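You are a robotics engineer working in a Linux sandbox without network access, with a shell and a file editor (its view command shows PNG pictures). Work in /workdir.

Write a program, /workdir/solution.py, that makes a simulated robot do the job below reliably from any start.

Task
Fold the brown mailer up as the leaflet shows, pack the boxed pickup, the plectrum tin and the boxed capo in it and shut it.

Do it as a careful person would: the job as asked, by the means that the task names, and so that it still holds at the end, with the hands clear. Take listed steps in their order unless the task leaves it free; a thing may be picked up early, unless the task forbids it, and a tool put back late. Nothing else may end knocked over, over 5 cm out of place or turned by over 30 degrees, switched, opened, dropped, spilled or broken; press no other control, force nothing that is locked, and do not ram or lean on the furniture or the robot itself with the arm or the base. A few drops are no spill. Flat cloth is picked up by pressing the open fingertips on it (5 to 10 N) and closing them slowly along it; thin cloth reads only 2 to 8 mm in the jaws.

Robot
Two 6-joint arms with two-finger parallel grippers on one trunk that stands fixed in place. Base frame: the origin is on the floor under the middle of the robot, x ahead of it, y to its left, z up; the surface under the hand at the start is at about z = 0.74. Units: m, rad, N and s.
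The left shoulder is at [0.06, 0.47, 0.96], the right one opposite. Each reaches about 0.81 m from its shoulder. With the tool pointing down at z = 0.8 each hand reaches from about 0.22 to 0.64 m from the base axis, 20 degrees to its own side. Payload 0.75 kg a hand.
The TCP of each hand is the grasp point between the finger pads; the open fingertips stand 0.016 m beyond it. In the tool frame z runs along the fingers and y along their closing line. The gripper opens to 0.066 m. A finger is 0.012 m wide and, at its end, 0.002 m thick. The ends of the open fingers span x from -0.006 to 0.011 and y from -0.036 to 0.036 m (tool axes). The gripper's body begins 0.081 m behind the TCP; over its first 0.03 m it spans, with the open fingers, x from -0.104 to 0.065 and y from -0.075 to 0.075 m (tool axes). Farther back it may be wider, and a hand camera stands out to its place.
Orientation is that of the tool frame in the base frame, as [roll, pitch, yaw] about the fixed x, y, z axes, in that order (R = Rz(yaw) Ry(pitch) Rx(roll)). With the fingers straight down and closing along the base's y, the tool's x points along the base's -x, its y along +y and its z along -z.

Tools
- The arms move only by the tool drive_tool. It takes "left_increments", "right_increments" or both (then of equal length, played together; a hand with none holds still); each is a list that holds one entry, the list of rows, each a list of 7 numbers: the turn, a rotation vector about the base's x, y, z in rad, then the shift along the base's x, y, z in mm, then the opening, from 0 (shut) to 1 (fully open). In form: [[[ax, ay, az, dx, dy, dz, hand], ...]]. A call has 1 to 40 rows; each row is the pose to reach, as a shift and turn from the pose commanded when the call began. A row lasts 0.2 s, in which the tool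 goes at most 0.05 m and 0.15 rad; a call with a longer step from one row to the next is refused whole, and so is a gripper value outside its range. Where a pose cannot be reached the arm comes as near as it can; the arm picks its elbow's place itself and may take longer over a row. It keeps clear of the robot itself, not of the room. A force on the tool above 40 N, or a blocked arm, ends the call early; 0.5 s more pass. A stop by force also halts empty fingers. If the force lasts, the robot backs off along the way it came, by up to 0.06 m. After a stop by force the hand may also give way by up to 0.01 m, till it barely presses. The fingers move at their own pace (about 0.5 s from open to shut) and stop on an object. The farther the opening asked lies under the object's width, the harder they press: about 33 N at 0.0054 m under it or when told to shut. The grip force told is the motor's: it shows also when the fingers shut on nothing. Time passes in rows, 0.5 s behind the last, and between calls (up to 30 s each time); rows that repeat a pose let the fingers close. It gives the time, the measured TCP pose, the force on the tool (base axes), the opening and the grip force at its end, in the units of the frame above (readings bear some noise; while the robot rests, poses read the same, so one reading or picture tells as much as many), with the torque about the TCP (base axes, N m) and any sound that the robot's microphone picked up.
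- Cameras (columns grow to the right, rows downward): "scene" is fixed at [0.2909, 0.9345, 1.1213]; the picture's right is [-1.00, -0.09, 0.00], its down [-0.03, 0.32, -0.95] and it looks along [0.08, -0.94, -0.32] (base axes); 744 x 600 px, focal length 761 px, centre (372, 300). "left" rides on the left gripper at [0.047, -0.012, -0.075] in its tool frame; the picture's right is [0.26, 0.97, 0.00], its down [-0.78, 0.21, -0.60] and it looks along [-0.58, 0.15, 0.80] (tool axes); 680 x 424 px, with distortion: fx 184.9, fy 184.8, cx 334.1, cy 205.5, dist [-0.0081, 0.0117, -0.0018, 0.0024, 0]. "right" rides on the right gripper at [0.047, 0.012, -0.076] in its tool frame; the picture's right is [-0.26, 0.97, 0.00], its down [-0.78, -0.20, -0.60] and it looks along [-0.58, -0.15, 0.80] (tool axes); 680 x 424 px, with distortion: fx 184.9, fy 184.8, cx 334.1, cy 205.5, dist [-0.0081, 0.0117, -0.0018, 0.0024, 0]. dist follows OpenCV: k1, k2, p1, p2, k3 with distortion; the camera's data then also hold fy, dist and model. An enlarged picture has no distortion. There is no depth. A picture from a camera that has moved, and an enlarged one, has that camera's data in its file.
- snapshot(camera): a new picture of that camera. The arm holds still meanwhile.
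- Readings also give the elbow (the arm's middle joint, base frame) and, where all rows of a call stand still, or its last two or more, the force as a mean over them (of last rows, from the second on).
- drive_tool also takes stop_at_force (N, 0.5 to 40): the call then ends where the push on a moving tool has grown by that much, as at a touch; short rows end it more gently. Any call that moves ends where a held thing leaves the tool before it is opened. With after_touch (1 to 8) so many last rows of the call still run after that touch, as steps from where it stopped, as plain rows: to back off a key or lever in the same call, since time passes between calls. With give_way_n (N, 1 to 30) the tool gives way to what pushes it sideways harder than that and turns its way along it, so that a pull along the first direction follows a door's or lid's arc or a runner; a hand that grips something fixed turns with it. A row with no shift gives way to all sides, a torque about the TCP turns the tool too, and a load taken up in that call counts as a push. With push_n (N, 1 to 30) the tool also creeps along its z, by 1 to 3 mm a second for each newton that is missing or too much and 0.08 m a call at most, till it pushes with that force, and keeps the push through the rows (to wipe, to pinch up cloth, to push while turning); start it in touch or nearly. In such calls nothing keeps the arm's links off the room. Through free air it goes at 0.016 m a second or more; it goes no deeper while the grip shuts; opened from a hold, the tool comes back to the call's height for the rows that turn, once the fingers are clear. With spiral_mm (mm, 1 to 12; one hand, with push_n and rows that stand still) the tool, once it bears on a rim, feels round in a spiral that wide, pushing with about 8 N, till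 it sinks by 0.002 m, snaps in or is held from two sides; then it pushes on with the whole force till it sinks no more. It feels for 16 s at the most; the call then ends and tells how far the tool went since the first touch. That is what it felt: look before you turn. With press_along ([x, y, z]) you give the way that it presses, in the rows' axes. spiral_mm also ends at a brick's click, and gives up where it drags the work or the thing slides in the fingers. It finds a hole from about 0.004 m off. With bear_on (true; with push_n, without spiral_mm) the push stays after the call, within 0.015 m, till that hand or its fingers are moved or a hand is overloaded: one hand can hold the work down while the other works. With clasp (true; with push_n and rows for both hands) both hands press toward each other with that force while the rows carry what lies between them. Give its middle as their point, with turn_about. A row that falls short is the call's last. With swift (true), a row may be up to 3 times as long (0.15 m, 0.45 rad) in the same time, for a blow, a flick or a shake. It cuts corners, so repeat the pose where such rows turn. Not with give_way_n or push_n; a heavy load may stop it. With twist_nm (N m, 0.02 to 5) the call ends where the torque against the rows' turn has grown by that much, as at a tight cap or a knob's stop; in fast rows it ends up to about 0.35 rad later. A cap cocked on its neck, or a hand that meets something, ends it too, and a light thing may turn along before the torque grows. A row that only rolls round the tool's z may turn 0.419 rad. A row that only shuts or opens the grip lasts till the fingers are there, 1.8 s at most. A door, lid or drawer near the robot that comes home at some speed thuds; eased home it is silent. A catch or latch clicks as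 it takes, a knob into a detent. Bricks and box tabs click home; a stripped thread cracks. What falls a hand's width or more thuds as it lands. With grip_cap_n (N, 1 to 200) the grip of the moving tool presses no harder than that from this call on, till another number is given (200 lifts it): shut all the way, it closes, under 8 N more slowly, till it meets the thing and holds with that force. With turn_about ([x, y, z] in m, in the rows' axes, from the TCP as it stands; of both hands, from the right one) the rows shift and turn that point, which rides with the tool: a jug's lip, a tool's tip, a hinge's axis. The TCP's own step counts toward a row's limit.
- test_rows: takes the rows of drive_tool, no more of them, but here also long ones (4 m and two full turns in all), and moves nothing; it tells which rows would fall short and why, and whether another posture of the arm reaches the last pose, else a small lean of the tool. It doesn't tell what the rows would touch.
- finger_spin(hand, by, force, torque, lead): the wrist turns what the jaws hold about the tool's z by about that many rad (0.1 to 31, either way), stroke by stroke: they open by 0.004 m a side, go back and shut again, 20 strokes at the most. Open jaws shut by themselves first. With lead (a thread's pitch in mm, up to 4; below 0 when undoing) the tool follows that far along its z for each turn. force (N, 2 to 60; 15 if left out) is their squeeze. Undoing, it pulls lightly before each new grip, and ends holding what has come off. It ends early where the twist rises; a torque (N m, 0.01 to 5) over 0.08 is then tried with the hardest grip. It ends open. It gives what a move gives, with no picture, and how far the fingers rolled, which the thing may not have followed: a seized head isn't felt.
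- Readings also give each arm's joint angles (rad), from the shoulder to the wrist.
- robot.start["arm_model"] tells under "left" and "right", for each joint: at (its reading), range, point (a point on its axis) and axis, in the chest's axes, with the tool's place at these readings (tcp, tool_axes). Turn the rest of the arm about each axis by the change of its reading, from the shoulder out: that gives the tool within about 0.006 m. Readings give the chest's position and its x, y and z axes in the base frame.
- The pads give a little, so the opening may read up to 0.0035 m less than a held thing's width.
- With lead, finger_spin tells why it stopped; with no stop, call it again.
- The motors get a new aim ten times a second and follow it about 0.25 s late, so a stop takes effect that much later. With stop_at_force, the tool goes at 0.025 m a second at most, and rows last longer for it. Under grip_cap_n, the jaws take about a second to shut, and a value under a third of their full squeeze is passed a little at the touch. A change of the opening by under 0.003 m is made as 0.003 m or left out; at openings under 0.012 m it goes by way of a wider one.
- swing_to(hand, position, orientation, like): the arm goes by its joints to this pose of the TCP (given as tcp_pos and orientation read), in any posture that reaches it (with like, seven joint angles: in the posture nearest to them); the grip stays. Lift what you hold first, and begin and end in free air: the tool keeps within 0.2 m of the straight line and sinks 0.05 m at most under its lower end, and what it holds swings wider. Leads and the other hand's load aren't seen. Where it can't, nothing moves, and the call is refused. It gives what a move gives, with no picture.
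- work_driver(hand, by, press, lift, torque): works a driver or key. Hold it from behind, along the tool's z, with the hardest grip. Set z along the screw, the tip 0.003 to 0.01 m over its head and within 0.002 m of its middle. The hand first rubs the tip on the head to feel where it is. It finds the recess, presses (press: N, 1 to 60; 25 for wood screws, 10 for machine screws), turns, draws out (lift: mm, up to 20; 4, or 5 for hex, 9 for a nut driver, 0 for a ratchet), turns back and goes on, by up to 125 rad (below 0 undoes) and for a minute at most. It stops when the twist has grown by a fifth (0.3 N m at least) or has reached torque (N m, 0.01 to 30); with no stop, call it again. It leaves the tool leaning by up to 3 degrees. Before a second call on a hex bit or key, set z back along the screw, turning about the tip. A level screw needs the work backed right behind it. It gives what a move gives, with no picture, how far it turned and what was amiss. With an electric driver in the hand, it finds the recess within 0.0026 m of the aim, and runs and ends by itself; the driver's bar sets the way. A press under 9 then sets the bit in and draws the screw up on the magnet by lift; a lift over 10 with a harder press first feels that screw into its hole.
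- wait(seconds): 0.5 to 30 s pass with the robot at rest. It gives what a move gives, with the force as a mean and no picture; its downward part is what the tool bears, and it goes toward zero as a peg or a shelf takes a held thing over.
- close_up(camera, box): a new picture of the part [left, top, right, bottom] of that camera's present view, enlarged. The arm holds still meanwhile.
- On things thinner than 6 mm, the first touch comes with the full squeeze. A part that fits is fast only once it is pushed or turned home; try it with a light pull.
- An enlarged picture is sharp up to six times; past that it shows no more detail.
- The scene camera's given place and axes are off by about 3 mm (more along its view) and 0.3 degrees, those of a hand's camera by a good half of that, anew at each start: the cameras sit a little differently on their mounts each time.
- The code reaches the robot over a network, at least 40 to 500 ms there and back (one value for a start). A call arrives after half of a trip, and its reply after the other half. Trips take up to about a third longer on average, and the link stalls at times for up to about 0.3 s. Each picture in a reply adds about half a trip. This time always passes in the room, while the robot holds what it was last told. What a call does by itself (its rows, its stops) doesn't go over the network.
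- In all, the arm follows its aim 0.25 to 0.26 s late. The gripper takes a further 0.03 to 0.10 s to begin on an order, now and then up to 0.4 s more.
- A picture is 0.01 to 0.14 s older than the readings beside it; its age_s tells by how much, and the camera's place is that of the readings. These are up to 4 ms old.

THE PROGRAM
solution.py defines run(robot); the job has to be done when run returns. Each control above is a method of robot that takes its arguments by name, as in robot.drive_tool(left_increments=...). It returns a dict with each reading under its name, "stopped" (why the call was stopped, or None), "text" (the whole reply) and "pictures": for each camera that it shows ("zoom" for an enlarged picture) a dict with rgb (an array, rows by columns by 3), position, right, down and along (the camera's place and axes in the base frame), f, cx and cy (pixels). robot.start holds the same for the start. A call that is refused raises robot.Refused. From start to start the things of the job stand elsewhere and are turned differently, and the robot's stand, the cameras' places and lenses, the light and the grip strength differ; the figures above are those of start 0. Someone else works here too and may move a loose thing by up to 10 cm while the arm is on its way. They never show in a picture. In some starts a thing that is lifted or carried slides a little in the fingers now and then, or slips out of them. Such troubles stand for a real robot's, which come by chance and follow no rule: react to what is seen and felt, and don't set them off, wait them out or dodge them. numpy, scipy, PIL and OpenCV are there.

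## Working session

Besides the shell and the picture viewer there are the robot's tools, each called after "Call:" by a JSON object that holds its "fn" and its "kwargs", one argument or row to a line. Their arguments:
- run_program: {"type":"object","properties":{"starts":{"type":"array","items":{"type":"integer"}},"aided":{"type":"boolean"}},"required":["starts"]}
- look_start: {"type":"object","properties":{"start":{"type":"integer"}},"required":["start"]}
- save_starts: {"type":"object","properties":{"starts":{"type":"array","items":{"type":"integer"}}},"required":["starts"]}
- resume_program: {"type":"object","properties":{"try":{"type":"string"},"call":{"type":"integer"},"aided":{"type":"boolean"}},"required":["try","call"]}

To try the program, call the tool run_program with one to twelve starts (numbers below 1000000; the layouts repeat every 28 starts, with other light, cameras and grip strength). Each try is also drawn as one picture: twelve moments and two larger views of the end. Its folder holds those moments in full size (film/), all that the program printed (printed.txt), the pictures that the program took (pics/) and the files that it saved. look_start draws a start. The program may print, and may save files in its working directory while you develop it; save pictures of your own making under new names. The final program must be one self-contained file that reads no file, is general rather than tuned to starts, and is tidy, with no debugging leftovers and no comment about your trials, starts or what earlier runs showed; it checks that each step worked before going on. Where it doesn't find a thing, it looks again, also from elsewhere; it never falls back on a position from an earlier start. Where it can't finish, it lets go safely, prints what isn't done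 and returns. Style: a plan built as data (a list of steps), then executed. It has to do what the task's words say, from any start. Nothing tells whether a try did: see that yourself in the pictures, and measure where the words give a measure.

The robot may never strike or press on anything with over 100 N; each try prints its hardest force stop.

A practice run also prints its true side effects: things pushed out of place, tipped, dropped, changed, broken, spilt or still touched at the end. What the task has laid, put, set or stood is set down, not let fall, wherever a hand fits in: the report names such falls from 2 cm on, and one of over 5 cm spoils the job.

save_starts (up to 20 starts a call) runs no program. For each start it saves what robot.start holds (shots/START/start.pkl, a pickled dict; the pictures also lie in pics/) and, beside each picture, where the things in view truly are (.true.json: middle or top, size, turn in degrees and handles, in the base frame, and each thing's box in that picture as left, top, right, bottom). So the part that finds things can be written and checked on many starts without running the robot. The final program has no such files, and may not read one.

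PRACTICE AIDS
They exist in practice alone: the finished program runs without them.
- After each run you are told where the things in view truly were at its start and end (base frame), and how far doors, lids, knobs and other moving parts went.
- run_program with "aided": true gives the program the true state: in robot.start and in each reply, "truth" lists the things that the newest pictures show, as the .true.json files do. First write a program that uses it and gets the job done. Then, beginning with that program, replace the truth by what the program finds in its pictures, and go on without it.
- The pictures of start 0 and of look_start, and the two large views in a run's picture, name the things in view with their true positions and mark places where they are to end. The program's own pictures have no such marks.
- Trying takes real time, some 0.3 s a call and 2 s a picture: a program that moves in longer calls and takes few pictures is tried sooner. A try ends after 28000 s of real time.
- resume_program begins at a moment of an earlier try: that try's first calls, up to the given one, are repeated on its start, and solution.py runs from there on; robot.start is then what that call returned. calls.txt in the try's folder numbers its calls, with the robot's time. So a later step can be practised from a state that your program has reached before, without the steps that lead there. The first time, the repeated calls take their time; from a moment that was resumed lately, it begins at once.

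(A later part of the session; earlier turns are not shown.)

```bash
cd /workdir; cat src/k_plan.py
```

```text
# ------------------------------------------------------------------ the steps of the job

# Places (x, y, yaw) for the mailer at which both arms have room for a stage of the work.
CREASING_PLACE = (315, 100, 0)
FOLDING_PLACE = (405, 100, 0)
PACKING_PLACE = (345, 10, 0)
SHUTTING_PLACE = (370, 100, 0)
BOARD_LINE = -156  # the work needs the table to the left of this y
SLOTS = {"pickup": -50, "tin": 50, "capo": 0}


def within(job, limits):
    return all(low <= job.mailer[name] <= high for name, (low, high) in limits.items())


def corners(block):
    return block.centre + (block.half * list(itertools.product((1, -1), repeat=3))) @ block.rot.T


def find_goods(job):
    """Look for the board, and for the things that are not packed yet."""
    known = [np.concatenate([corners(block) for block in job.things.values()])] if job.things else []
    job.locate([name for name in SIZES if name not in job.packed], *known)
    if job.board_home is None:
        job.board_home = job.things["board"].centre


def push_board(job, onward, distance):
    perform(job, "right", [board_push(job.mailer, job.things["board"], onward, distance, lean)
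                           for lean in (0, 7, -8, -20, -35, 14, 20)], handled=job.things)
    job.things = {name: block._replace(centre=block.centre + onward * distance)
                  for name, block in job.things.items()}
    find_goods(job)


def board_is_clear(job):
    return job.packed == set(SLOTS) or corners(job.things["board"])[:, 1].max() < BOARD_LINE


def clear_board(job):
    """Push the board to the right, square to one of its edges."""
    board, options = job.things["board"], []
    for onward in np.concatenate([board.rot.T[:2], -board.rot.T[:2]]):
        if onward[1] < -0.3:
            distance = (BOARD_LINE - 12 - corners(board)[:, 1].max()) / onward[1]
            x = corners(board)[:, 0] + onward[0] * distance
            options.append((distance + 3 * max(185 - x.min(), x.max() - 660, 0), distance, onward))
    _, distance, onward = min(options, key=lambda option: option[0])
    push_board(job, onward, distance)


def board_is_home(job):
    return np.linalg.norm(job.things["board"].centre - job.board_home) < 25


def return_board(job):
    board = job.things["board"]
    way = (job.board_home - board.centre) @ board.rot
    axis = np.abs(way[:2]).argmax()
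    push_board(job, board.rot[:, axis] * np.sign(way[axis]), abs(way[axis]))


def working_place(job):
    """Where the unfinished mailer should lie, and how far off that it may be."""
    if job.mailer["back"] < 70:
        return CREASING_PLACE, (14, 14, 6)
    return FOLDING_PLACE, (15, 18, 7)


def blank_is_square(job):
    place, slack = working_place(job)
    return bool(job.locked) or np.all(np.abs(np.subtract(job.mailer.place, place)) < slack)


def square_blank(job):
    """Press on the blank with both hands, and slide it as far as they can to its place."""
    m = job.mailer
    for name in SIDES:
        let_go(job, name)
    places = {"right": [(0, -135), (0, -205), (0, -55), (190, -115)],
              "left": [(0, 135), (0, 55), (0, 205), (190, 40), (0, 0)]}
    for reach in (1, 0.6, 0.3):
        shapes = [m.moved(working_place(job)[0], share) for share in np.linspace(0, reach, 5)]
        strokes = {name: [
            blank_drag(name, shapes, u, v, lean) for u, v in places[name] for lean in (20, 8, 32, 45)
            if panel_at(u, v) not in m.raised()
            and min(job.arms[name].radius(shape.point(u, v, 0)) for shape in shapes) > STIFF]
            for name in SIDES}
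        for pair in pairs(job, strokes, m.raised()):
            in_step(job, pair)
            return job.inspect()
    raise Failed("the blank is out of reach")


def anchor(job, name, places, *tasks):
    """Press the mailer on the table while the other hand works on it."""
    for hand in SIDES:
        let_go(job, hand)
    shapes = [moment.mailer for strokes in tasks for moment in strokes[0][::-3]]
    perform_hold(job, name, "table", anchors(job.mailer, name, places, 15, shapes), tasks)
    job.arms[name].sliding *= 0.3


def perform_hold(job, name, what, options, tasks, spared=()):
    stroke = Stroke(job, best_hold(job, name, options, tasks, spared)).go()
    job.holding[name] = what
    return stroke


def raise_wall(job, wall):
    """Lift a wall by its left ear, and keep it up."""
    ear, (peak, slants, bends, places) = f"left {wall} ear", {
        "back": (80, (25, 32, 18), (20, 30), [(40, 0), (40, -30), (25, -30)]),
        "front": (65, (20, 30, 10), (35, 25), [(-45, 0), (-45, -30), (-45, 20)])}[wall]

    def lifts(push):
        return [ear_lift(job.mailer, wall, "left", lean, push) for lean in (0, 10, -10)]

    def raises(m):
        return [ear_raise(m, wall, "left", slant, peak, bend) for slant in slants for bend in bends]

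    def ear_is_up():
        return job.mailer.on(ear, *PANELS[ear].outline.mean(axis=0))[2] > TABLE + 7

    anchor(job, "right", places, lifts(8), raises(job.mailer.but({ear: 22})))
    for push in (8, 9.5, 6.5):
        if not ear_is_up():
            perform(job, "left", lifts(push))
            job.inspect(ear)
    if not ear_is_up():
        raise Failed(f"the {ear} stayed on the table")
    perform(job, "left", raises(job.mailer))
    job.holding["left"] = "ear"
    let_go(job, "right")
    job.inspect(wall, ear)
    if job.mailer[wall] < peak - 25:
        raise Failed(f"the {wall} wall did not come up")


def fold_back_wall(job):
    """Fold the back wall so far over that it springs back to upright."""
    if job.mailer["back"] < 35:
        raise_wall(job, "back")
    over = perform(job, "right", [wing_over(job.mailer, "right", slant, (*FOLDING_PLACE[:2], yaw))
                                  for yaw in (0, 6) for slant in (20, 30, 10)])
    job.holding["right"] = "wing"
    let_go(job, "left")
    over.go()
    press = perform(job, "left", [wall_press(job.mailer, lean, azimuth, closing) for lean in (15, 30)
                                  for azimuth in (90, 135) for closing in (0, 90)])
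    for stroke in (over, press, over, press):
        stroke.go()
    job.park("left")
    over.go()
    job.holding["right"] = None
    job.mailer = job.mailer.but({"left back ear": -40, "right back ear": -40})
    job.inspect("back", "left back ear", "right back ear")


def fold_back_ear(job, side):
    strokes = [ear_in(job.mailer, "back", side, azimuths, lean, height, 6)
               for lean, height in ((50, 14), (56, 19))
               for azimuths in ((75, 90, 120), (85, 85, 120), (85, 100, 120), (85, 85, 110))]
    anchor(job, OTHER[side], [(-25, -20 * SIDES[side]), (-25, -50 * SIDES[side])], strokes)
    perform(job, side, strokes)
    let_go(job, OTHER[side])
    job.inspect("back", "left back ear", "right back ear")


def front_ears(m, side):
    return [ear_in(m.but({"front": 90}), "front", side, [azimuth] * 3, lean, 40, 10)
            for lean in (12, 25) for azimuth in (90, 135, 180, 45)]


def flaps(m, side):
    return [flap_roll(m.but({"front": 90}), side, u, tilt, spin)
            for u, tilt in ((-5, 5), (-10, 10)) for spin in (0, 180, -180)]


def hold_front(job, name, *tasks):
    """Have a hand hold the front wall upright; tasks make the strokes that the other is to do."""
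    if job.holding[name] == "front wall":
        return
    if job.mailer["front"] < 42:
        raise_wall(job, "front")
        hold_front(job, "right", front_ears)
        return hold_front(job, name, *tasks)
    stroke = perform_hold(job, name, "front wall",
                          [wall_top(job.mailer, name, v, slant, FOLDING_PLACE)
                           for slant in (25, 35, 45, 15) for v in (15, 30, 0, 50, 65)],
                          [task(job.mailer.moved(FOLDING_PLACE), OTHER[name]) for task in tasks],
                          [name + " front ear"])
    let_go(job, OTHER[name])
    stroke.go()
    job.inspect("front", "left front ear", "right front ear")


def fold_front_ear(job, side):
    if OTHER[side] in job.locked:
        hold_side(job, OTHER[side], PACKING_PLACE, front_ears)
    else:
        hold_front(job, OTHER[side], front_ears, *([flaps] if side == "right" else []))
    perform(job, side, front_ears(job.mailer, side))
    job.inspect(f"{side} front ear", "back")


def hold_side(job, name, place, *tasks):
    """Have a hand draw the mailer to a place by its side wall, and hold it there."""
    if job.holding[name] != "side wall":
        let_go(job, OTHER[name])
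        stroke = perform_hold(job, name, "side wall",
                              [wall_side(job.mailer, name, u, tilt, place)
                               for u, tilt in ((-10, 25), (-20, 15), (0, 35), (-25, 25))],
                              [task(job.mailer.moved(place), OTHER[name]) for task in tasks])
        job.rig.trim(name)
        stroke.go()
        job.inspect()


def heave(job, name, rise):
    """The hand that holds the mailer lifts it, or sets it down again."""
    way = job.arms[name].way._replace(force=np.zeros(3))
    moved = way._replace(pos=way.pos + UP * rise, stay=0.6)
    job.rig.follow(name, way._replace(stay=0.6), moved, moved._replace(force=UP * 8 * min(np.sign(rise), 0)))


def seat_tabs(job, side, clicks):
    """From a low squeeze on a rolled wall, push its tabs down into their slots till they click.

    Rocking the jaws lifts the tabs over the base, and a light grip drags them down by friction.
    """
    arm, rig, along = job.arms[side], job.rig, job.mailer.rot[:, 0] * SIDES[side]
    low = arm.way
    for rise, cap, force in ((0, 8, 20), (10, 13, 25), (22, 8, 22)):
        if rig.clicks < clicks + 2:
            held = low._replace(pos=low.pos + UP * rise)
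            if rise:
                rig.follow(side, held._replace(gap=15.0, stay=0.4), held)
            rig.follow(side, held._replace(rot=rot_exp(along * -0.14) @ low.rot, stay=0.4), held)
            rig.cap = cap
            rig.follow(side, held._replace(stay=0.6),
                       *(Way(held.pos - UP * depth, low.rot, 0.0, -UP * force * share, 12)
                         for depth, share in ((2, 0.6), (6, 0.95), (12, 1))), rest=4)
            there = low._replace(pos=vec(*low.pos[:2], arm.tip()[0][2]))
            rig.follow(side, there, there._replace(gap=15.0))
            rig.cap = FULL_GRIP
    top = Way(low.pos + UP * 58 - np.cross(UP, along) * 2, rot_exp(along * -0.07) @ low.rot)
    above = top._replace(pos=top.pos + UP * 14)
    rig.follow(side, above._replace(gap=18.0), above)
    for push in (17, 25):
        if rig.clicks < clicks + 2:
            rig.trim(side)
            rig.follow(side, top, top._replace(force=-UP * push, stay=0.8), top, above)


def roll_flap(job, side):
    """Roll a side flap over the ears; the other hand lifts the mailer to let a finger under it."""
    holder, clicks = OTHER[side], job.rig.clicks - job.clicks[side]
    if holder in job.locked:
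        hold_side(job, holder, PACKING_PLACE, flaps)
    else:
        hold_front(job, holder, flaps)
        if not within(job, {"back": (87.5, 91)}):
            perform(job, side, [wall_upright(job.mailer, side, slant) for slant in (20, 30, 10, 45)])
    flat = not half_rolled(job.mailer, side)
    stroke = perform(job, side, flaps(job.mailer, side))
    for rise in (51, -51) if flat else ():
        heave(job, holder, rise)
        stroke.go()
    seat_tabs(job, side, clicks)
    job.clicks[side] = job.rig.clicks - clicks
    if job.clicks[side] >= 2:
        job.locked.add(side)
        job.mailer = job.last_seen = job.mailer.but({"front": 90, "back": 90})
        let_go(job, holder)
    job.inspect(side + " outer", side + " inner")


def bring(job, place, slack):
    """Draw the open box to a place, unless it is near it."""
    if np.any(np.abs(np.subtract(job.mailer.place, place)) > slack):
        name = "left" if job.mailer["y"] + place[1] > 150 else "right"
        hold_side(job, name, place)
        let_go(job, name)


def packings(job, name):
    m, block = job.mailer, job.things[name]
    turns = (m["yaw"] - bearing(block.rot[:, 0])) % 180 + vec(0, -180, 180, -360)
    vias = sorted(itertools.product((-60, 10, 80, 150, 210), (-200, -260, -320)),
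                  key=lambda via: np.linalg.norm(m.point(*via, 0) - block.centre))
    return [packing(m, block, SLOTS[name], turn, via) for turn in sorted(turns, key=abs) for via in vias]


def hover(job, name):
    """Take the right hand over a thing, till a look from there shows it right between the jaws."""
    for _ in range(3):
        block = job.things[name]
        stroke = Stroke(job, best_choice(job, "right", packings(job, name), handled=[name, "board"]))
        seen, score = settle([stroke.view], name, block, 8 * FLAT_MOVES)
        if score < 0.55:
            raise Failed(f"the {name} is no longer where it was")
        if np.linalg.norm(corners(seen) - corners(block), axis=1).max() < 3.5:
            break
        job.things[name] = seen
    return stroke


def pack(job, name):
    """Pick a thing up, see how it sits in the jaws, set it down in the mailer and see it lie there."""
    arm, rig = job.arms["right"], job.rig
    bring(job, PACKING_PLACE, (22, 22, 9))
    find_goods(job)
    stroke = hover(job, name)
    rig.cap, block = 18, job.things[name]
    job.way_back = [moment.way for moment in stroke.moments[-6::-1]]
    grasp = job.way_back[-1]
    stroke.go()
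    if abs(arm.gap - 2 * block.half[1]) > 5:
        raise Failed(f"the {name} is not in the jaws")
    rig.laden = True
    del job.things[name]
    stroke.go()
    rig.trim("right")
    view, (pos, rot) = job.snap("right"), arm.tip()
    turn = rot @ grasp.rot.T
    block = Block(turn @ block.rot, pos + turn @ (block.centre - grasp.pos), block.half)
    seen, score = settle([view], name, block, vec(7, 1, 2, 0, 5, 1))
    slip = (seen.centre - block.centre) @ job.mailer.rot[:, 0]
    if score < 0.5 or abs(slip) > 14 or corners(seen)[:, 2].min() < corners(block)[:, 2].min() - 10:
        raise Failed(f"the {name} has shifted in the jaws")
    stroke.shift(-slip * job.mailer.rot[:, 0])
    stroke.go()
    rig.cap, rig.laden = FULL_GRIP, False
    stroke.go()
    job.locate([name], interior(job.mailer))
    if inside(job.mailer, job.things[name].centre):
        del job.things[name]
        job.packed.add(name)
    job.inspect()


def put_back(job):
    """Take the thing that the right hand holds back the way it came, and let go of it there."""
    pos, rot = job.arms["right"].tip()
    nearest = np.argmin([np.linalg.norm((way.pos - pos) * vec(1, 1, 0.1)) + 20 * np.linalg.norm(way.rot - rot)
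                         for way in job.way_back])
    job.rig.follow("right", *job.way_back[nearest:])


def tucks(m, side):
    return [tuck_fold(m, side, slant) for slant in (25, 35, 15)]


def fold_tuck(job):
    hold_side(job, "left", SHUTTING_PLACE, tucks)
    perform(job, "right", tucks(job.mailer, "right"))
    let_go(job, "left")
    job.inspect("tuck", "lid")


def fold_wings(job):
    bring(job, SHUTTING_PLACE, (25, 25, 9))
    in_step(job, best_pair(job, *({side: [wings_fold(job.mailer, side, slant, peak)
                                          for slant in (35, 42, 28)] for side in SIDES}
                                  for peak in (100, 92, 84))))
    job.inspect("left wing", "right wing", "lid")


def squeeze_wings(job):
    in_step(job, best_pair(job, {side: [wings_squeeze(job.mailer, side, slant)
                                         for slant in (30, 20, 40, 10)] for side in SIDES}))
    job.inspect("left wing", "right wing", "lid", "tuck")


def shut_lid(job):
    strokes = [lid_shut(job.mailer, v, lean) for v in (-55, -45) for lean in (0, -15, 15, -30)]
    perform_hold(job, "right", "table", [back_stop(job.mailer, "right", lean, azimuth)
                                         for lean in (42, 35) for azimuth in (72, 80)], [strokes])
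    perform(job, "left", strokes)
    let_go(job, "right")
    job.inspect("lid", "tuck")


Step = namedtuple("Step", "title action check")


def make_plan():
    def step(title, action, check, *arguments):
        return Step(title, lambda job: action(job, *arguments), lambda job: check(job, *arguments))

    def fold(title, action, limits, unless, *arguments):
        """A step that is done when creases are within limits, or when they no longer matter."""
        return Step(title, lambda job: action(job, *arguments),
                    lambda job: unless(job, *arguments) or within(job, limits))

    def wings(low, high):
        return {f"{side} wing": (low, high) for side in SIDES}

    def locked(job, side="right"):
        return side in job.locked

    def shut(job):
        return within(job, {"lid": (78, 100)})

    return [
        step("find the mailer", survey, lambda job: job.calibrated),
        step("find the goods", find_goods, lambda job: job.board_home is not None),
        step("push the board aside", clear_board, board_is_clear),
        step("lay the blank square", square_blank, blank_is_square),
        fold("fold the back wall up", fold_back_wall, {"back": (75, 110)}, locked),
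        *(fold(f"turn the {side} back ear in", fold_back_ear, {f"{side} back ear": (66, 120)},
               locked, side) for side in SIDES),
        *(fold(f"fold the front wall up and its {side} ear in", fold_front_ear,
               {f"{side} front ear": (66, 120)}, locked, side) for side in SIDES),
        *(step(f"roll the {side} side wall over", roll_flap, locked, side)
          for side in ("right", "left")),
        *(step(f"pack the {name}", pack, lambda job, name: name in job.packed, name)
          for name in SLOTS),
        fold("bend the tuck flap", fold_tuck, {"tuck": (46, 110)}, shut),
        fold("bend the wings", fold_wings, wings(42, 120), shut),
        fold("turn the wings in", squeeze_wings, {**wings(80, 120), "lid": (20, 100)}, shut),
        fold("shut the lid", shut_lid, {"lid": (85, 100), "tuck": (80, 110)}, lambda job: False),
        step("put the board back", return_board, board_is_home),
    ]


def recover(job):
    """Let go of everything, get both hands clear, and look at the mailer afresh."""
    if job.rig.laden:
        with suppress(Failed):
            put_back(job)
    job.rig.cap, job.rig.laden, job.doubtful = FULL_GRIP, False, job.loose()
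    for name in sorted(SIDES, key=lambda name: bool(job.holding[name])):
        if np.abs(job.arms[name].goal - PARKED).max() > 0.01:
            job.holding[name] = job.holding[name] or "something"
        with suppress(Failed):
            let_go(job, name)
        job.rig.swing(name, PARKED)
    if job.calibrated:
        job.inspect(*CREASES)


def execute(job, plan):
    """Always carry out the first step that is not done, till none is left or one keeps failing."""
    tries, upset = Counter(), False
    while True:
        step = next((step for step in plan if not step.check(job)), None)
        if step is None or tries[step] == 5:
            return step
        try:
            if upset:
                upset = False
                recover(job)
            else:
                tries[step] += 1
                step.action(job)
        except (Failed, job.robot.Refused) as trouble:
            print(f"{step.title}: {trouble}")
            tries[None] += 1
            upset = tries[None] < 12
```

```bash
cd /workdir; cat src/c_vision.py src/e_goods.py
```

```text
# ------------------------------------------------------------------ seeing the mailer

# Corners of a solid that encloses one finger of the shut gripper (tool axes).
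FINGER_CORNERS = np.array([(x, y, z) for z, across, thick in (
    (17, (-2.5, 10), (-1, 3)), (2, (-8, 13.5), (-1, 8)), (-20, (-17, 19), (1, 22)),
    (-46, (-27, 24), (2, 32)), (-74, (-30, 26), (2, 36))) for x in across for y in thick])
TABLE_GRID = np.stack(np.meshgrid(np.arange(-100, 900, 4.0), np.arange(-700, 760, 4.0), [TABLE],
                                  indexing="ij"), axis=-1)[:, :, 0]
WORKTOP = np.all((TABLE_GRID > (180, -560, 0)) & (TABLE_GRID < (700, 430, 999)), axis=-1)
CARD_TINT = 0.065  # half as much redder than blue as card is, beside the table


def chart_blank():
    """A map of the flat blank in millimetres, and samples along all its edges and creases."""
    chart, samples = np.full((480, 520), -1, np.int16), []
    for index, panel in enumerate(PANELS.values()):
        cv2.fillPoly(chart, [np.int32((panel.outline + CHART_ORIGIN)[:, ::-1].round())], index)
        for a, b in zip(panel.outline, np.roll(panel.outline, -1, axis=0)):
            count, along = int(np.linalg.norm(b - a) / 4), unit(b - a)
            samples += [(index, *(a + (b - a) * (k + 0.5) / count), 0, along[1], -along[0], 0)
                        for k in range(count)]
    samples = np.array(samples)
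    return chart, samples[:, 0].astype(int), samples[:, 1:4], samples[:, 4:]


CHART_ORIGIN = vec(150, 260)
CHART, EDGE_PANELS, EDGE_POINTS, EDGE_OUT = chart_blank()
EVERY = np.ones(len(NAMES), bool)
FACE_CELLS = np.argwhere(cv2.erode(np.uint8(CHART >= 0), np.ones((9, 9)))[::11, ::11]) * 11
FACE_PANELS, FACE_POINTS = CHART[tuple(FACE_CELLS.T)], (FACE_CELLS - CHART_ORIGIN) @ np.eye(2, 3)


def panel_at(u, v):
    return NAMES[CHART[tuple(np.int32(CHART_ORIGIN + (u, v)))]]


def dots(a, b):
    return np.sum(a * b, axis=-1)


def units(v):
    return v / (np.linalg.norm(v, axis=-1, keepdims=True) + 1e-9)


def carry(frames, panels, points):
    return np.einsum("nij,nj->ni", frames[0][panels], points) + frames[1][panels]


def cast(frames, eye, rays):
    """For each ray, the first panel that it meets (or -1), and after how many of its lengths."""
    origins = np.einsum("pji,pj->pi", frames[0], eye - frames[1])[:, None]
    rays = rays @ frames[0]
    reach = -origins[..., 2] / np.where(np.abs(rays[..., 2]) < 1e-9, 1e-9, rays[..., 2])
    cells = origins[..., :2] + reach[..., None] * rays[..., :2] + CHART_ORIGIN + 0.5
    cells = np.clip(cells, 0, np.array(CHART.shape) - 1).astype(int)
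    hit = (CHART[cells[..., 0], cells[..., 1]] == np.arange(len(NAMES))[:, None]) & (reach > 0)
    reach = np.where(hit, reach, np.inf)
    return np.where(hit.any(axis=0), reach.argmin(axis=0), -1), reach.min(axis=0)


class View:
    """A picture from a hand's camera."""

    def __init__(self, picture, arm, hidden=()):
        self.arm, self.joints = arm, arm.joints
        pos, rot = arm.chain(arm.joints)[:2]
        axes = np.stack([picture[key] for key in ("right", "down", "along")], axis=1)
        self.mount = ((np.array(picture["position"]) * 1000 - pos) @ rot, rot.T @ axes)
        self.focus = vec(picture["f"], picture["fy"])
        self.centre = vec(picture["cx"], picture["cy"]) - 0.5
        self.lens = picture["dist"]
        self.rgb = cv2.GaussianBlur(picture["rgb"].astype(np.float32), (0, 0), 0.8) + 3
        self.free = np.pad(np.ones(np.subtract(self.rgb.shape[:2], 4), np.float32), 2)
        for side in (1, -1):
            finger = (FINGER_CORNERS + vec(0, arm.gap / 2, 0)) * vec(1, side, 1) - self.mount[0]
            pixels = self.distort((finger - arm.camera_shift) @ self.mount[1])
            cv2.fillConvexPoly(self.free, cv2.convexHull(np.int32(pixels)), 0)
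        self.free = cv2.erode(self.free, np.ones((5, 5)))
        if arm.white is None:
            arm.white = self.table_colour()
        self.rgb /= arm.white
        self.light = self.rgb.mean(axis=2)
        self.tint = (self.rgb[..., 0] - self.rgb[..., 2]) / self.light / 3
        self.usable = self.free * (self.light > 0.14)
        self.hide(hidden)
        self.card, self.marks = self.card_rays(), {}

    def table_colour(self):
        """The colour of the bare table: of what is bright and not teal, the least brown."""
        pixels = self.project(TABLE_GRID[75:180, 85:280])
        rgb = self.sample(self.rgb, pixels)[self.sample(self.free, pixels) > 0.99]
        light = rgb.sum(axis=1)
        rgb = rgb[(rgb[:, 1] - rgb[:, 0] < 0.05 * light) & (light > 0.6 * np.median(light))]
        tint = (rgb[:, 0] - rgb[:, 2]) / rgb.sum(axis=1)
        return np.median(rgb[tint < np.percentile(tint, 15) + 0.04], axis=0)

    def imagined(self, q, hidden=()):
        """The same camera with the arm in another posture."""
        view = copy.copy(self)
        view.joints, view.usable = q, self.free.copy()
        view.hide(hidden)
        return view

    def hide(self, spheres):
        """Leave out what some balls (rows of x, y, z, radius) cover of the picture."""
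        eye, axes = self.pose()
        turns = np.arange(0, 360, 30)[:, None]
        for *centre, radius in spheres:
            sight = centre - eye
            if sight @ axes[:, 2] > radius:
                across = unit(np.cross(sight, axes[:, 0]))
                rim = across * cosd(turns) + np.cross(unit(sight), across) * sind(turns)
                cv2.fillPoly(self.usable, [np.int32(self.project(centre + rim * (radius + 4)))], 0)

    def pose(self):
        pos, rot = self.arm.chain(self.joints + self.arm.offset)[:2]
        return pos + rot @ (self.mount[0] + self.arm.camera_shift), rot @ self.mount[1]

    def project(self, points):
        eye, axes = self.pose()
        return self.distort((points - eye) @ axes)

    def distort(self, local):
        flat = np.clip(local[..., :2] / np.maximum(local[..., 2:], 1e-3), -3, 3)
        x, y, r2 = flat[..., 0], flat[..., 1], dots(flat, flat)
        k1, k2, p1, p2, k3 = self.lens
        gain = 1 + r2 * (k1 + r2 * (k2 + r2 * k3)) + 2 * (p1 * y + p2 * x)
        return (flat * gain[..., None] + r2[..., None] * vec(p2, p1)) * self.focus + self.centre

    def sample(self, image, pixels):
        """Values of one of this view's images at an array (rows, columns, 2) of pixels."""
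        return cv2.remap(image, pixels.astype(np.float32), None, cv2.INTER_LINEAR)

    def edges(self, mailer, among=EVERY):
        """Edges of some panels that this view should show, and which of them are outline."""
        frames, eye = mailer.frames(), self.pose()[0]
        panels, points, outward = (a[among[EDGE_PANELS]] for a in (EDGE_PANELS, EDGE_POINTS, EDGE_OUT))
        sight = carry(frames, panels, points) - eye
        seen = self.sample(self.usable, self.project(eye + sight)[None])[0] > 0.99
        seen[0] |= not seen.any()
        panels, points, sight = panels[seen], points[seen], sight[seen]
        normal = frames[0][panels, :, 2]
        outward = np.einsum("nij,nj->ni", frames[0][panels], outward[seen])
        along = np.cross(normal, outward)
        across = units(np.cross(along, sight))
        across *= np.sign(dots(across, outward))[:, None]
        facing = -np.sign(dots(sight, normal))
        points[:, 2] = facing * CARD / 2 * (facing * dots(normal, across) > 0)
        distance = np.linalg.norm(sight, axis=1)
        (own, reach), (near, _), (far, far_reach) = (
            cast(frames, eye, sight + across * (distance * pixels / self.focus[0])[:, None])
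            for pixels in (-1.5, 2.5, 6))
        shown = (own == panels) | ((own < 0) & (np.abs(dots(units(sight), normal)) < 0.3))
        outline = (near < 0) & (far < 0)
        contrast = (far >= 0) & (near >= 0) & (
            (np.abs(dots(frames[0][far, :, 2], normal)) < 0.85) | ((far_reach - 1) * distance > 25))
        keep = shown & (outline | contrast)
        pixels = self.project(eye + sight[keep])
        tangent = self.project(eye + (sight + along)[keep]) - pixels
        normals = units(tangent)[:, ::-1] * vec(1, -1)
        normals *= np.sign(dots(self.project(eye + (sight + across)[keep]) - pixels, normals))[:, None]
        worth = np.minimum(np.linalg.norm(tangent, axis=1) * 2, 1) * np.where(outline[keep], 1, 0.5)
        return Edges(panels[keep], points[keep], pixels, normals, outline[keep], worth)

    def tells(self, mailer, steps):
        """How much this view would tell about some of the mailer's values, in units of steps."""
        e = self.edges(mailer)
        slopes = np.array([dots(self.project(carry(
            mailer.but({key: mailer[key] + step}).frames(), e.panels, e.points)) - e.pixels, e.normals)
            for key, step in steps.items()])
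        return slopes * e.worth ** 2 @ slopes.T / 8

    def matches(self, mailer, radius, among=EVERY):
        """Such edges; for each, how far off the best one within radius pixels is, and how clear."""
        e = self.edges(mailer, among)
        if not len(e.panels):
            return e, np.zeros(0), np.zeros(0)
        steps = np.arange(-radius - 1.5, radius + 1.6, 0.5)
        lines = e.pixels[:, None] + e.normals[:, None] * steps[:, None]
        tint, light, usable = (self.sample(image, lines)
                               for image in (self.tint, self.light, self.usable))
        contrast = np.abs(np.log((light[:, :-6] + 0.01) / (light[:, 6:] + 0.01))) / 0.1
        strength = np.where(e.outline[:, None], (tint[:, :-6] - tint[:, 6:]) / 0.05, contrast)
        strength *= (usable[:, :-6] > 0.99) & (usable[:, 6:] > 0.99) & (tint[:, :-6] > CARD_TINT)
        best = (np.sqrt(np.maximum(strength, 0)) * (1 - 0.3 * (steps[3:-3] / radius) ** 2)).argmax(1)
        miss = steps[3:-3][best]
        return e, miss, (strength[np.arange(len(best)), best] > 1) & (np.abs(miss) < radius)

    def brown(self, points):
        """For an array of points: 1 where the picture shows card, -1 where it does not, else 0."""
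        pixels = self.project(points)
        return (np.clip((self.sample(self.tint, pixels) - CARD_TINT) / 0.03, -1, 1)
                * self.sample(self.usable, pixels))

    def card_rays(self):
        """Lines of sight that meet card where nothing but the mailer has its colour."""
        pixels = np.stack(np.mgrid[4:self.light.shape[1]:9, 4:self.light.shape[0]:9], -1).reshape(-1, 2)
        tint, usable = (self.sample(image, pixels[None])[0] for image in (self.tint, self.usable))
        flat = (pixels - self.centre) / self.focus
        for _ in range(3):
            flat -= (self.distort(np.insert(flat, 2, 1, axis=1)) - pixels) / self.focus
        eye, axes = self.pose()
        rays = np.insert(flat, 2, 1, axis=1) @ axes.T
        x, y, _ = (eye + rays * (TABLE - eye[2]) / np.minimum(rays[:, 2:], -1e-3)).T
        return rays[(usable > 0.99) & (tint > 1.6 * CARD_TINT) & (tint < 0.26)
                    & (x > 190) & (x < 630) & (y > -250) & (y < 420)]

    def support(self, mailer, among=EVERY):
        """The weight of what this view says for a state of some panels, and of what it says against."""
        frames, chosen = mailer.frames(), among[FACE_PANELS]
        e, miss, found = self.matches(mailer, 4, among)
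        good = found / (1 + (miss / 2.5) ** 4)
        faces = self.brown(carry(frames, FACE_PANELS[chosen], FACE_POINTS[chosen])[None])
        strays = np.sum(cast(frames, self.pose()[0], self.card)[0] < 0)
        return vec(e.worth @ good, e.worth @ (1 - good) - np.minimum(faces, 0).sum() + 0.6 * strays)


Edges = namedtuple("Edges", "panels points pixels normals outline worth")
OFFSET_SPREAD = [0.02, 0.015, 0.02, 0.05, 0.03, 0.03]


def fit(views, mailer, spreads, radii=(14, 10, 7, 5, 3, 3), arms=()):
    """Move the named values of the mailer, and the arms' calibration, till its edges fit."""
    def apply(x):
        for arm, offset in zip(arms, x[len(spreads):].reshape(-1, 6)):
            arm.offset = offset
        return mailer.but(dict(zip(spreads, x)))

    def misses(x):
        frames = apply(x).frames()
        return np.concatenate([
            dots(view.project(carry(frames, e.panels, e.points)) - e.pixels, e.normals) - off
            for view, (e, off, _) in zip(views, matches)])

    expected = np.concatenate([[mailer[key] for key in spreads], np.zeros(6 * len(arms))])
    scale = np.concatenate([list(spreads.values())] + [OFFSET_SPREAD] * len(arms))
    x = np.concatenate([expected[:len(spreads)]] + [arm.offset for arm in arms])
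    for radius in radii:
        matches = [view.matches(apply(x), radius) for view in views]
        trust = np.concatenate([e.worth * found for e, _, found in matches])
        miss = misses(x)
        slopes = np.stack([(misses(x + step) - miss) * 1e3 for step in np.diag(scale) / 1e3], axis=1)
        width, step = max(radius / 5, 0.7), np.zeros(len(x))
        for _ in range(8):
            weights = trust / (width ** 2 + (miss + slopes @ step) ** 2) / 8
            step = -np.linalg.solve(slopes.T * weights @ slopes + np.eye(len(x)),
                                    slopes.T @ (weights * miss) + (x - expected) / scale)
        x = x + step * scale
    return apply(x)


def agreement(views, mailer):
    """The share of what some views show that speaks for a state of the mailer."""
    good, bad = sum(view.support(mailer) for view in views)
    return good / (good + bad + 10)


def merit(views, mailer, among=EVERY):
    good, bad = sum(view.support(mailer, among) for view in views)
    return good - 0.6 * bad


def scan(views, mailer, crease):
    """The mailer with the angle of a crease that suits some views best, and how clearly it does."""
    def bent(angle):
        top = {crease.replace("inner", "top"): 0.6 * angle}
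        return mailer.but({**top, crease: angle})

    among = np.array([hangs_on(name, crease) for name in NAMES])
    angles = np.append(np.arange(*RANGES[crease.split(maxsplit=1)[-1]]), mailer[crease])
    merits = np.array([merit(views, bent(angle), among) for angle in angles])
    merits -= np.minimum(np.abs(angles - mailer[crease]) / 6, 4)
    best = angles[merits.argmax()]
    return bent(best), merits.max() - merits[np.abs(angles - best) > 14].max()


def hangs_on(name, crease):
    return name == crease or (name != "base" and hangs_on(PANELS[name].parent, crease))


RANGES = {"front": (0, 106, 4), "back": (0, 160, 3), "lid": (-12, 96, 3), "tuck": (0, 126, 5),
          "wing": (-15, 136, 5), "front ear": (-20, 126, 5), "back ear": (-60, 126, 5),
          "outer": (0, 96, 4), "inner": (0, 120, 4)}


def search_place(views, mailer, reach):
    """The place within some reach of the supposed one that suits some views best."""
    shifts = np.stack(np.meshgrid(*[np.linspace(-reach, reach, 25)] * 2, [0]), -1).reshape(-1, 1, 3)
    found = []
    for yaw in mailer["yaw"] + np.linspace(-0.3, 0.3, 9) * reach:
        points = carry(mailer.but({"yaw": yaw}).frames(), FACE_PANELS[::3], FACE_POINTS[::3])
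        scores = sum(np.minimum(view.brown(points + shifts), 0.4).sum(axis=1) for view in views)
        found += [(scores[i], *(mailer.point(0, 0, 0) + shifts[i, 0])[:2], yaw)
                  for i in np.argsort(scores)[-12:]]
    starts = [mailer.place]
    for _, *place in sorted(found, reverse=True):
        if len(starts) < 6 and cdist([place], starts).min() > reach / 6:
            starts.append(place)
    return max((fit(views, mailer.moved(place), PLACE, (20, 14, 9, 6, 4)) for place in starts),
               key=lambda option: merit(views, option))


def refine(views, mailer, creases, loose):
    """From a guess at the mailer: its place, then some creases one by one, then all at once.

    Also tells which of these creases the views leave in doubt.
    """
    mailer, margins = fit(views, mailer, PLACE, (16, 10, 6, 4)), {}
    spreads = {**PLACE, **{name: 1.5 for name in mailer.raised() if name in loose},
               **dict.fromkeys(creases, 5.0)}
    for _ in range(2):
        before = mailer
        for crease in sorted(creases, key=CREASES.index):
            mailer, margins[crease] = scan(views, mailer, crease)
        mailer = fit(views, mailer, spreads, (7, 5, 3, 3))
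        if max(abs(mailer[key] - before[key]) for key in spreads) < 6:
            break
    return mailer, [crease for crease in creases if margins[crease] < 7]


def interpret(views, guesses, creases, loose):
    """The state of the mailer that suits some views best, starting from guesses at it."""
    def options():
        for guess in guesses:
            yield refine(views, guess, creases, loose)
        for guess in guesses[:2]:
            yield refine(views, search_place(views, guess, 110), creases, loose)

    found = []
    for option in options():
        found.append(option)
        if agreement(views, option[0]) > 0.72:
            break
    return max(found, key=lambda option: merit(views, option[0]))


PLACE = {"x": 30.0, "y": 30.0, "yaw": 10.0}


def match(evidence, shape, yaws, rim):
    """For each cell of the table, how well a shape fits there at its best turn, and that turn.

    The shape tells which points of its own plane lie inside it.
    """
    cells, scores = np.stack(np.mgrid[-85:86, -85:86], axis=-1) * 4.0, []
    for yaw in yaws:
        inside = np.float32(shape(cells @ about_w(yaw)[:2, :2]))
        pattern = 2 * inside - cv2.dilate(inside, np.ones((rim, rim), np.uint8))
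        scores.append(cv2.filter2D(np.float32(evidence), -1, pattern / inside.sum(),
                                   borderType=cv2.BORDER_CONSTANT))
    return np.max(scores, axis=0), np.array(yaws, float)[np.argmax(scores, axis=0)]


def find_blank(views):
    """The place of the flat blank on the table, roughly, and the share of it that was seen."""
    def shape(points):
        cells = np.float32((points + CHART_ORIGIN)[..., ::-1])
        return cv2.remap(np.float32(CHART >= 0), cells, None, cv2.INTER_NEAREST)

    evidence = np.clip(sum(view.brown(TABLE_GRID) for view in views), -1, 1)
    scores, yaws = match(evidence * (TABLE_GRID[..., 0] > 185), shape, range(-180, 180, 4), 15)
    cell = np.unravel_index((scores * WORKTOP).argmax(), scores.shape)
    return flat_mailer(*TABLE_GRID[cell][:2], yaws[cell]), scores[cell]


def camera_shift(views):
    """How far a camera sits from its nominal place on the hand, told by the fingertips in view."""
    view = views[-1]
    light = np.percentile([other.light for other in views], 75, axis=0).astype(np.float32)
    pos, rot = view.arm.chain(view.joints + view.arm.offset)[:2]
    corners = np.array([(12.2, 37.5, 2), (8.8, 33, 16), (-1.2, 33, 16), (-4, 33, 2)])
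    points, ahead, inside = [], [], []
    for mirror in (vec(1, 1, 1), vec(1, -1, 1)):
        for a, b in zip(corners * mirror, corners[1:] * mirror):
            for t in np.linspace(0.2, 0.8, 8):
                points.append(a + t * (b - a))
                ahead.append(points[-1] + unit(b - a))
                inside.append(vec(4, 35, 2) * mirror)

    def project(local, shift):
        return view.project(pos + (local + shift) @ rot.T)

    shift = np.zeros(3)
    for radius in (12, 8, 4, 3, 3):
        pixels = project(np.array(points), shift)
        normals = units(project(np.array(ahead), shift) - pixels)[:, ::-1] * vec(1, -1)
        normals *= np.sign(dots(pixels - project(np.array(inside), shift), normals))[:, None]
        steps = np.linspace(-radius, radius, 61)
        profile = view.sample(light, pixels[:, None] + normals[:, None] * steps[:, None])
        dark, bright = profile.min(axis=1, keepdims=True), profile.max(axis=1, keepdims=True)
        level = np.clip((profile - dark) / (bright - dark + 0.01) * 2 - 0.5, 0, 1)
        miss = radius * (1 - 2 * level.mean(axis=1))
        weights = (bright[:, 0] > 1.6 * dark[:, 0]) * 1.0
        slopes = np.stack([dots(project(np.array(points), shift + step) - pixels, normals)
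                           for step in np.eye(3)], axis=1)
        shift = shift + np.linalg.solve(slopes.T * weights @ slopes + np.eye(3) * 0.3,
                                        slopes.T @ (weights * miss))
    return view.arm.camera_shift - shift
# ------------------------------------------------------------------ seeing the goods

SIZES = {"board": vec(130, 240, 8), "pickup": vec(95, 42, 21), "tin": vec(58, 42, 16),
         "capo": vec(80, 30, 17)}
BOARD_RIM = 3.0
FLAT_MOVES = vec(1, 1, 0, 0, 0, 1)


def marks(view, name):
    """Two images for a thing: how much each spot looks like its top, and like nothing else."""
    if name not in view.marks:
        r, g, b = np.moveaxis(view.rgb, 2, 0)
        colour = np.clip({"board": (g - r) / view.light / 0.33,
                          "pickup": b - 2 * np.abs(r - b) - 2 * np.abs(r - g),
                          "tin": (r - g - np.abs(g - b)) / 0.4,
                          "capo": (g - b - np.abs(r - g)) / 0.3}[name], 0, 2)
        whole = cv2.morphologyEx(colour, cv2.MORPH_CLOSE, np.ones((7, 7)))
        telling = 3 * (whole - colour) / (whole + 0.3) if name == "pickup" else whole
        view.marks[name] = whole, np.minimum(telling, 1)
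    return view.marks[name]


def likeness(views, name, block, moves, width):
    """How well some views show a thing's top, after each of some moves in its own axes."""
    half = block.half - vec(1, 1, 0) * BOARD_RIM * (name == "board")
    sides = [vec(1, 0, 0), vec(0, 1, 0), vec(-1, 0, 0), vec(0, -1, 0)]
    outward = np.repeat(sides, 9, axis=0)
    rim = (outward + UP + np.cross(UP, outward) * np.tile(np.linspace(-0.8, 0.8, 9), 4)[:, None]) * half
    local = np.concatenate([rim - outward * width, rim + outward * width, rim * vec(0.6, 0.45, 1)])
    turns = Rotation.from_rotvec(moves[:, 3:], degrees=True).as_matrix()
    points = block.centre + (local @ turns.transpose(0, 2, 1) + moves[:, None, :3]) @ block.rot.T
    edges = seen = telling = 0
    for view in views:
        pixels, (whole, own) = view.project(points), marks(view, name)
        inner, outer, _ = np.split(view.sample(whole, pixels), 3, axis=1)
        free = np.prod(np.split(view.sample(view.free, pixels), 3, axis=1)[:2], axis=0)
        edges = edges + dots(np.tanh((inner - outer) / 0.3), free)
        telling = telling + np.split(view.sample(own * view.free, pixels), 3, axis=1)[2].sum(axis=1)
        seen = seen + free.sum(axis=1)
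    return edges / (seen + 6) * np.minimum(telling / (seen + 1) / 0.25, 1)


def settle(views, name, block, reach):
    """Move a thing by about a reach (mm, then degrees) till it fits some views; also tell how well."""
    random = np.random.default_rng(0)
    blur = max(0.9, *(1.7 * np.linalg.norm(view.pose()[0] - block.centre) / view.focus[0]
                      for view in views))
    for scale in (1, 0.6, 0.35, 0.2, 0.12, 0.07, 0.04):
        moves = random.normal(size=(500, 6)) * reach * scale
        moves[0] = 0
        scores = likeness(views, name, block, moves, blur + 4 * scale)
        move = moves[scores.argmax()]
        block = block._replace(centre=block.centre + block.rot @ move[:3],
                               rot=block.rot @ rot_exp(np.radians(move[3:])))
    return block, scores.max()


def find_thing(views, name, floor):
    """A thing as some views show it best, and how well; floor gives the height under a place."""
    half, pixels = SIZES[name] / 2, [view.project(TABLE_GRID + UP * (SIZES[name][2] + 4)) for view in views]
    seen = [view.sample(view.free, where) for view, where in zip(views, pixels)]
    evidence = sum(view.sample(marks(view, name)[1], where) * free
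                   for view, where, free in zip(views, pixels, seen)) / (sum(seen) + 0.01)
    scores, yaws = match(evidence * WORKTOP, lambda at: np.all(np.abs(at) < half[:2], axis=-1),
                         range(0, 180, 10), 3)
    found = []
    for _ in range(3):
        cell = np.unravel_index(scores.argmax(), scores.shape)
        place = TABLE_GRID[cell]
        block = Block(about_w(yaws[cell]), place + UP * (floor(place) + half[2]), half)
        found.append(settle(views, name, block, 7 * FLAT_MOVES))
        scores[np.linalg.norm(TABLE_GRID - place, axis=-1) < 25] = -1
    return max(found, key=lambda option: option[1])
```

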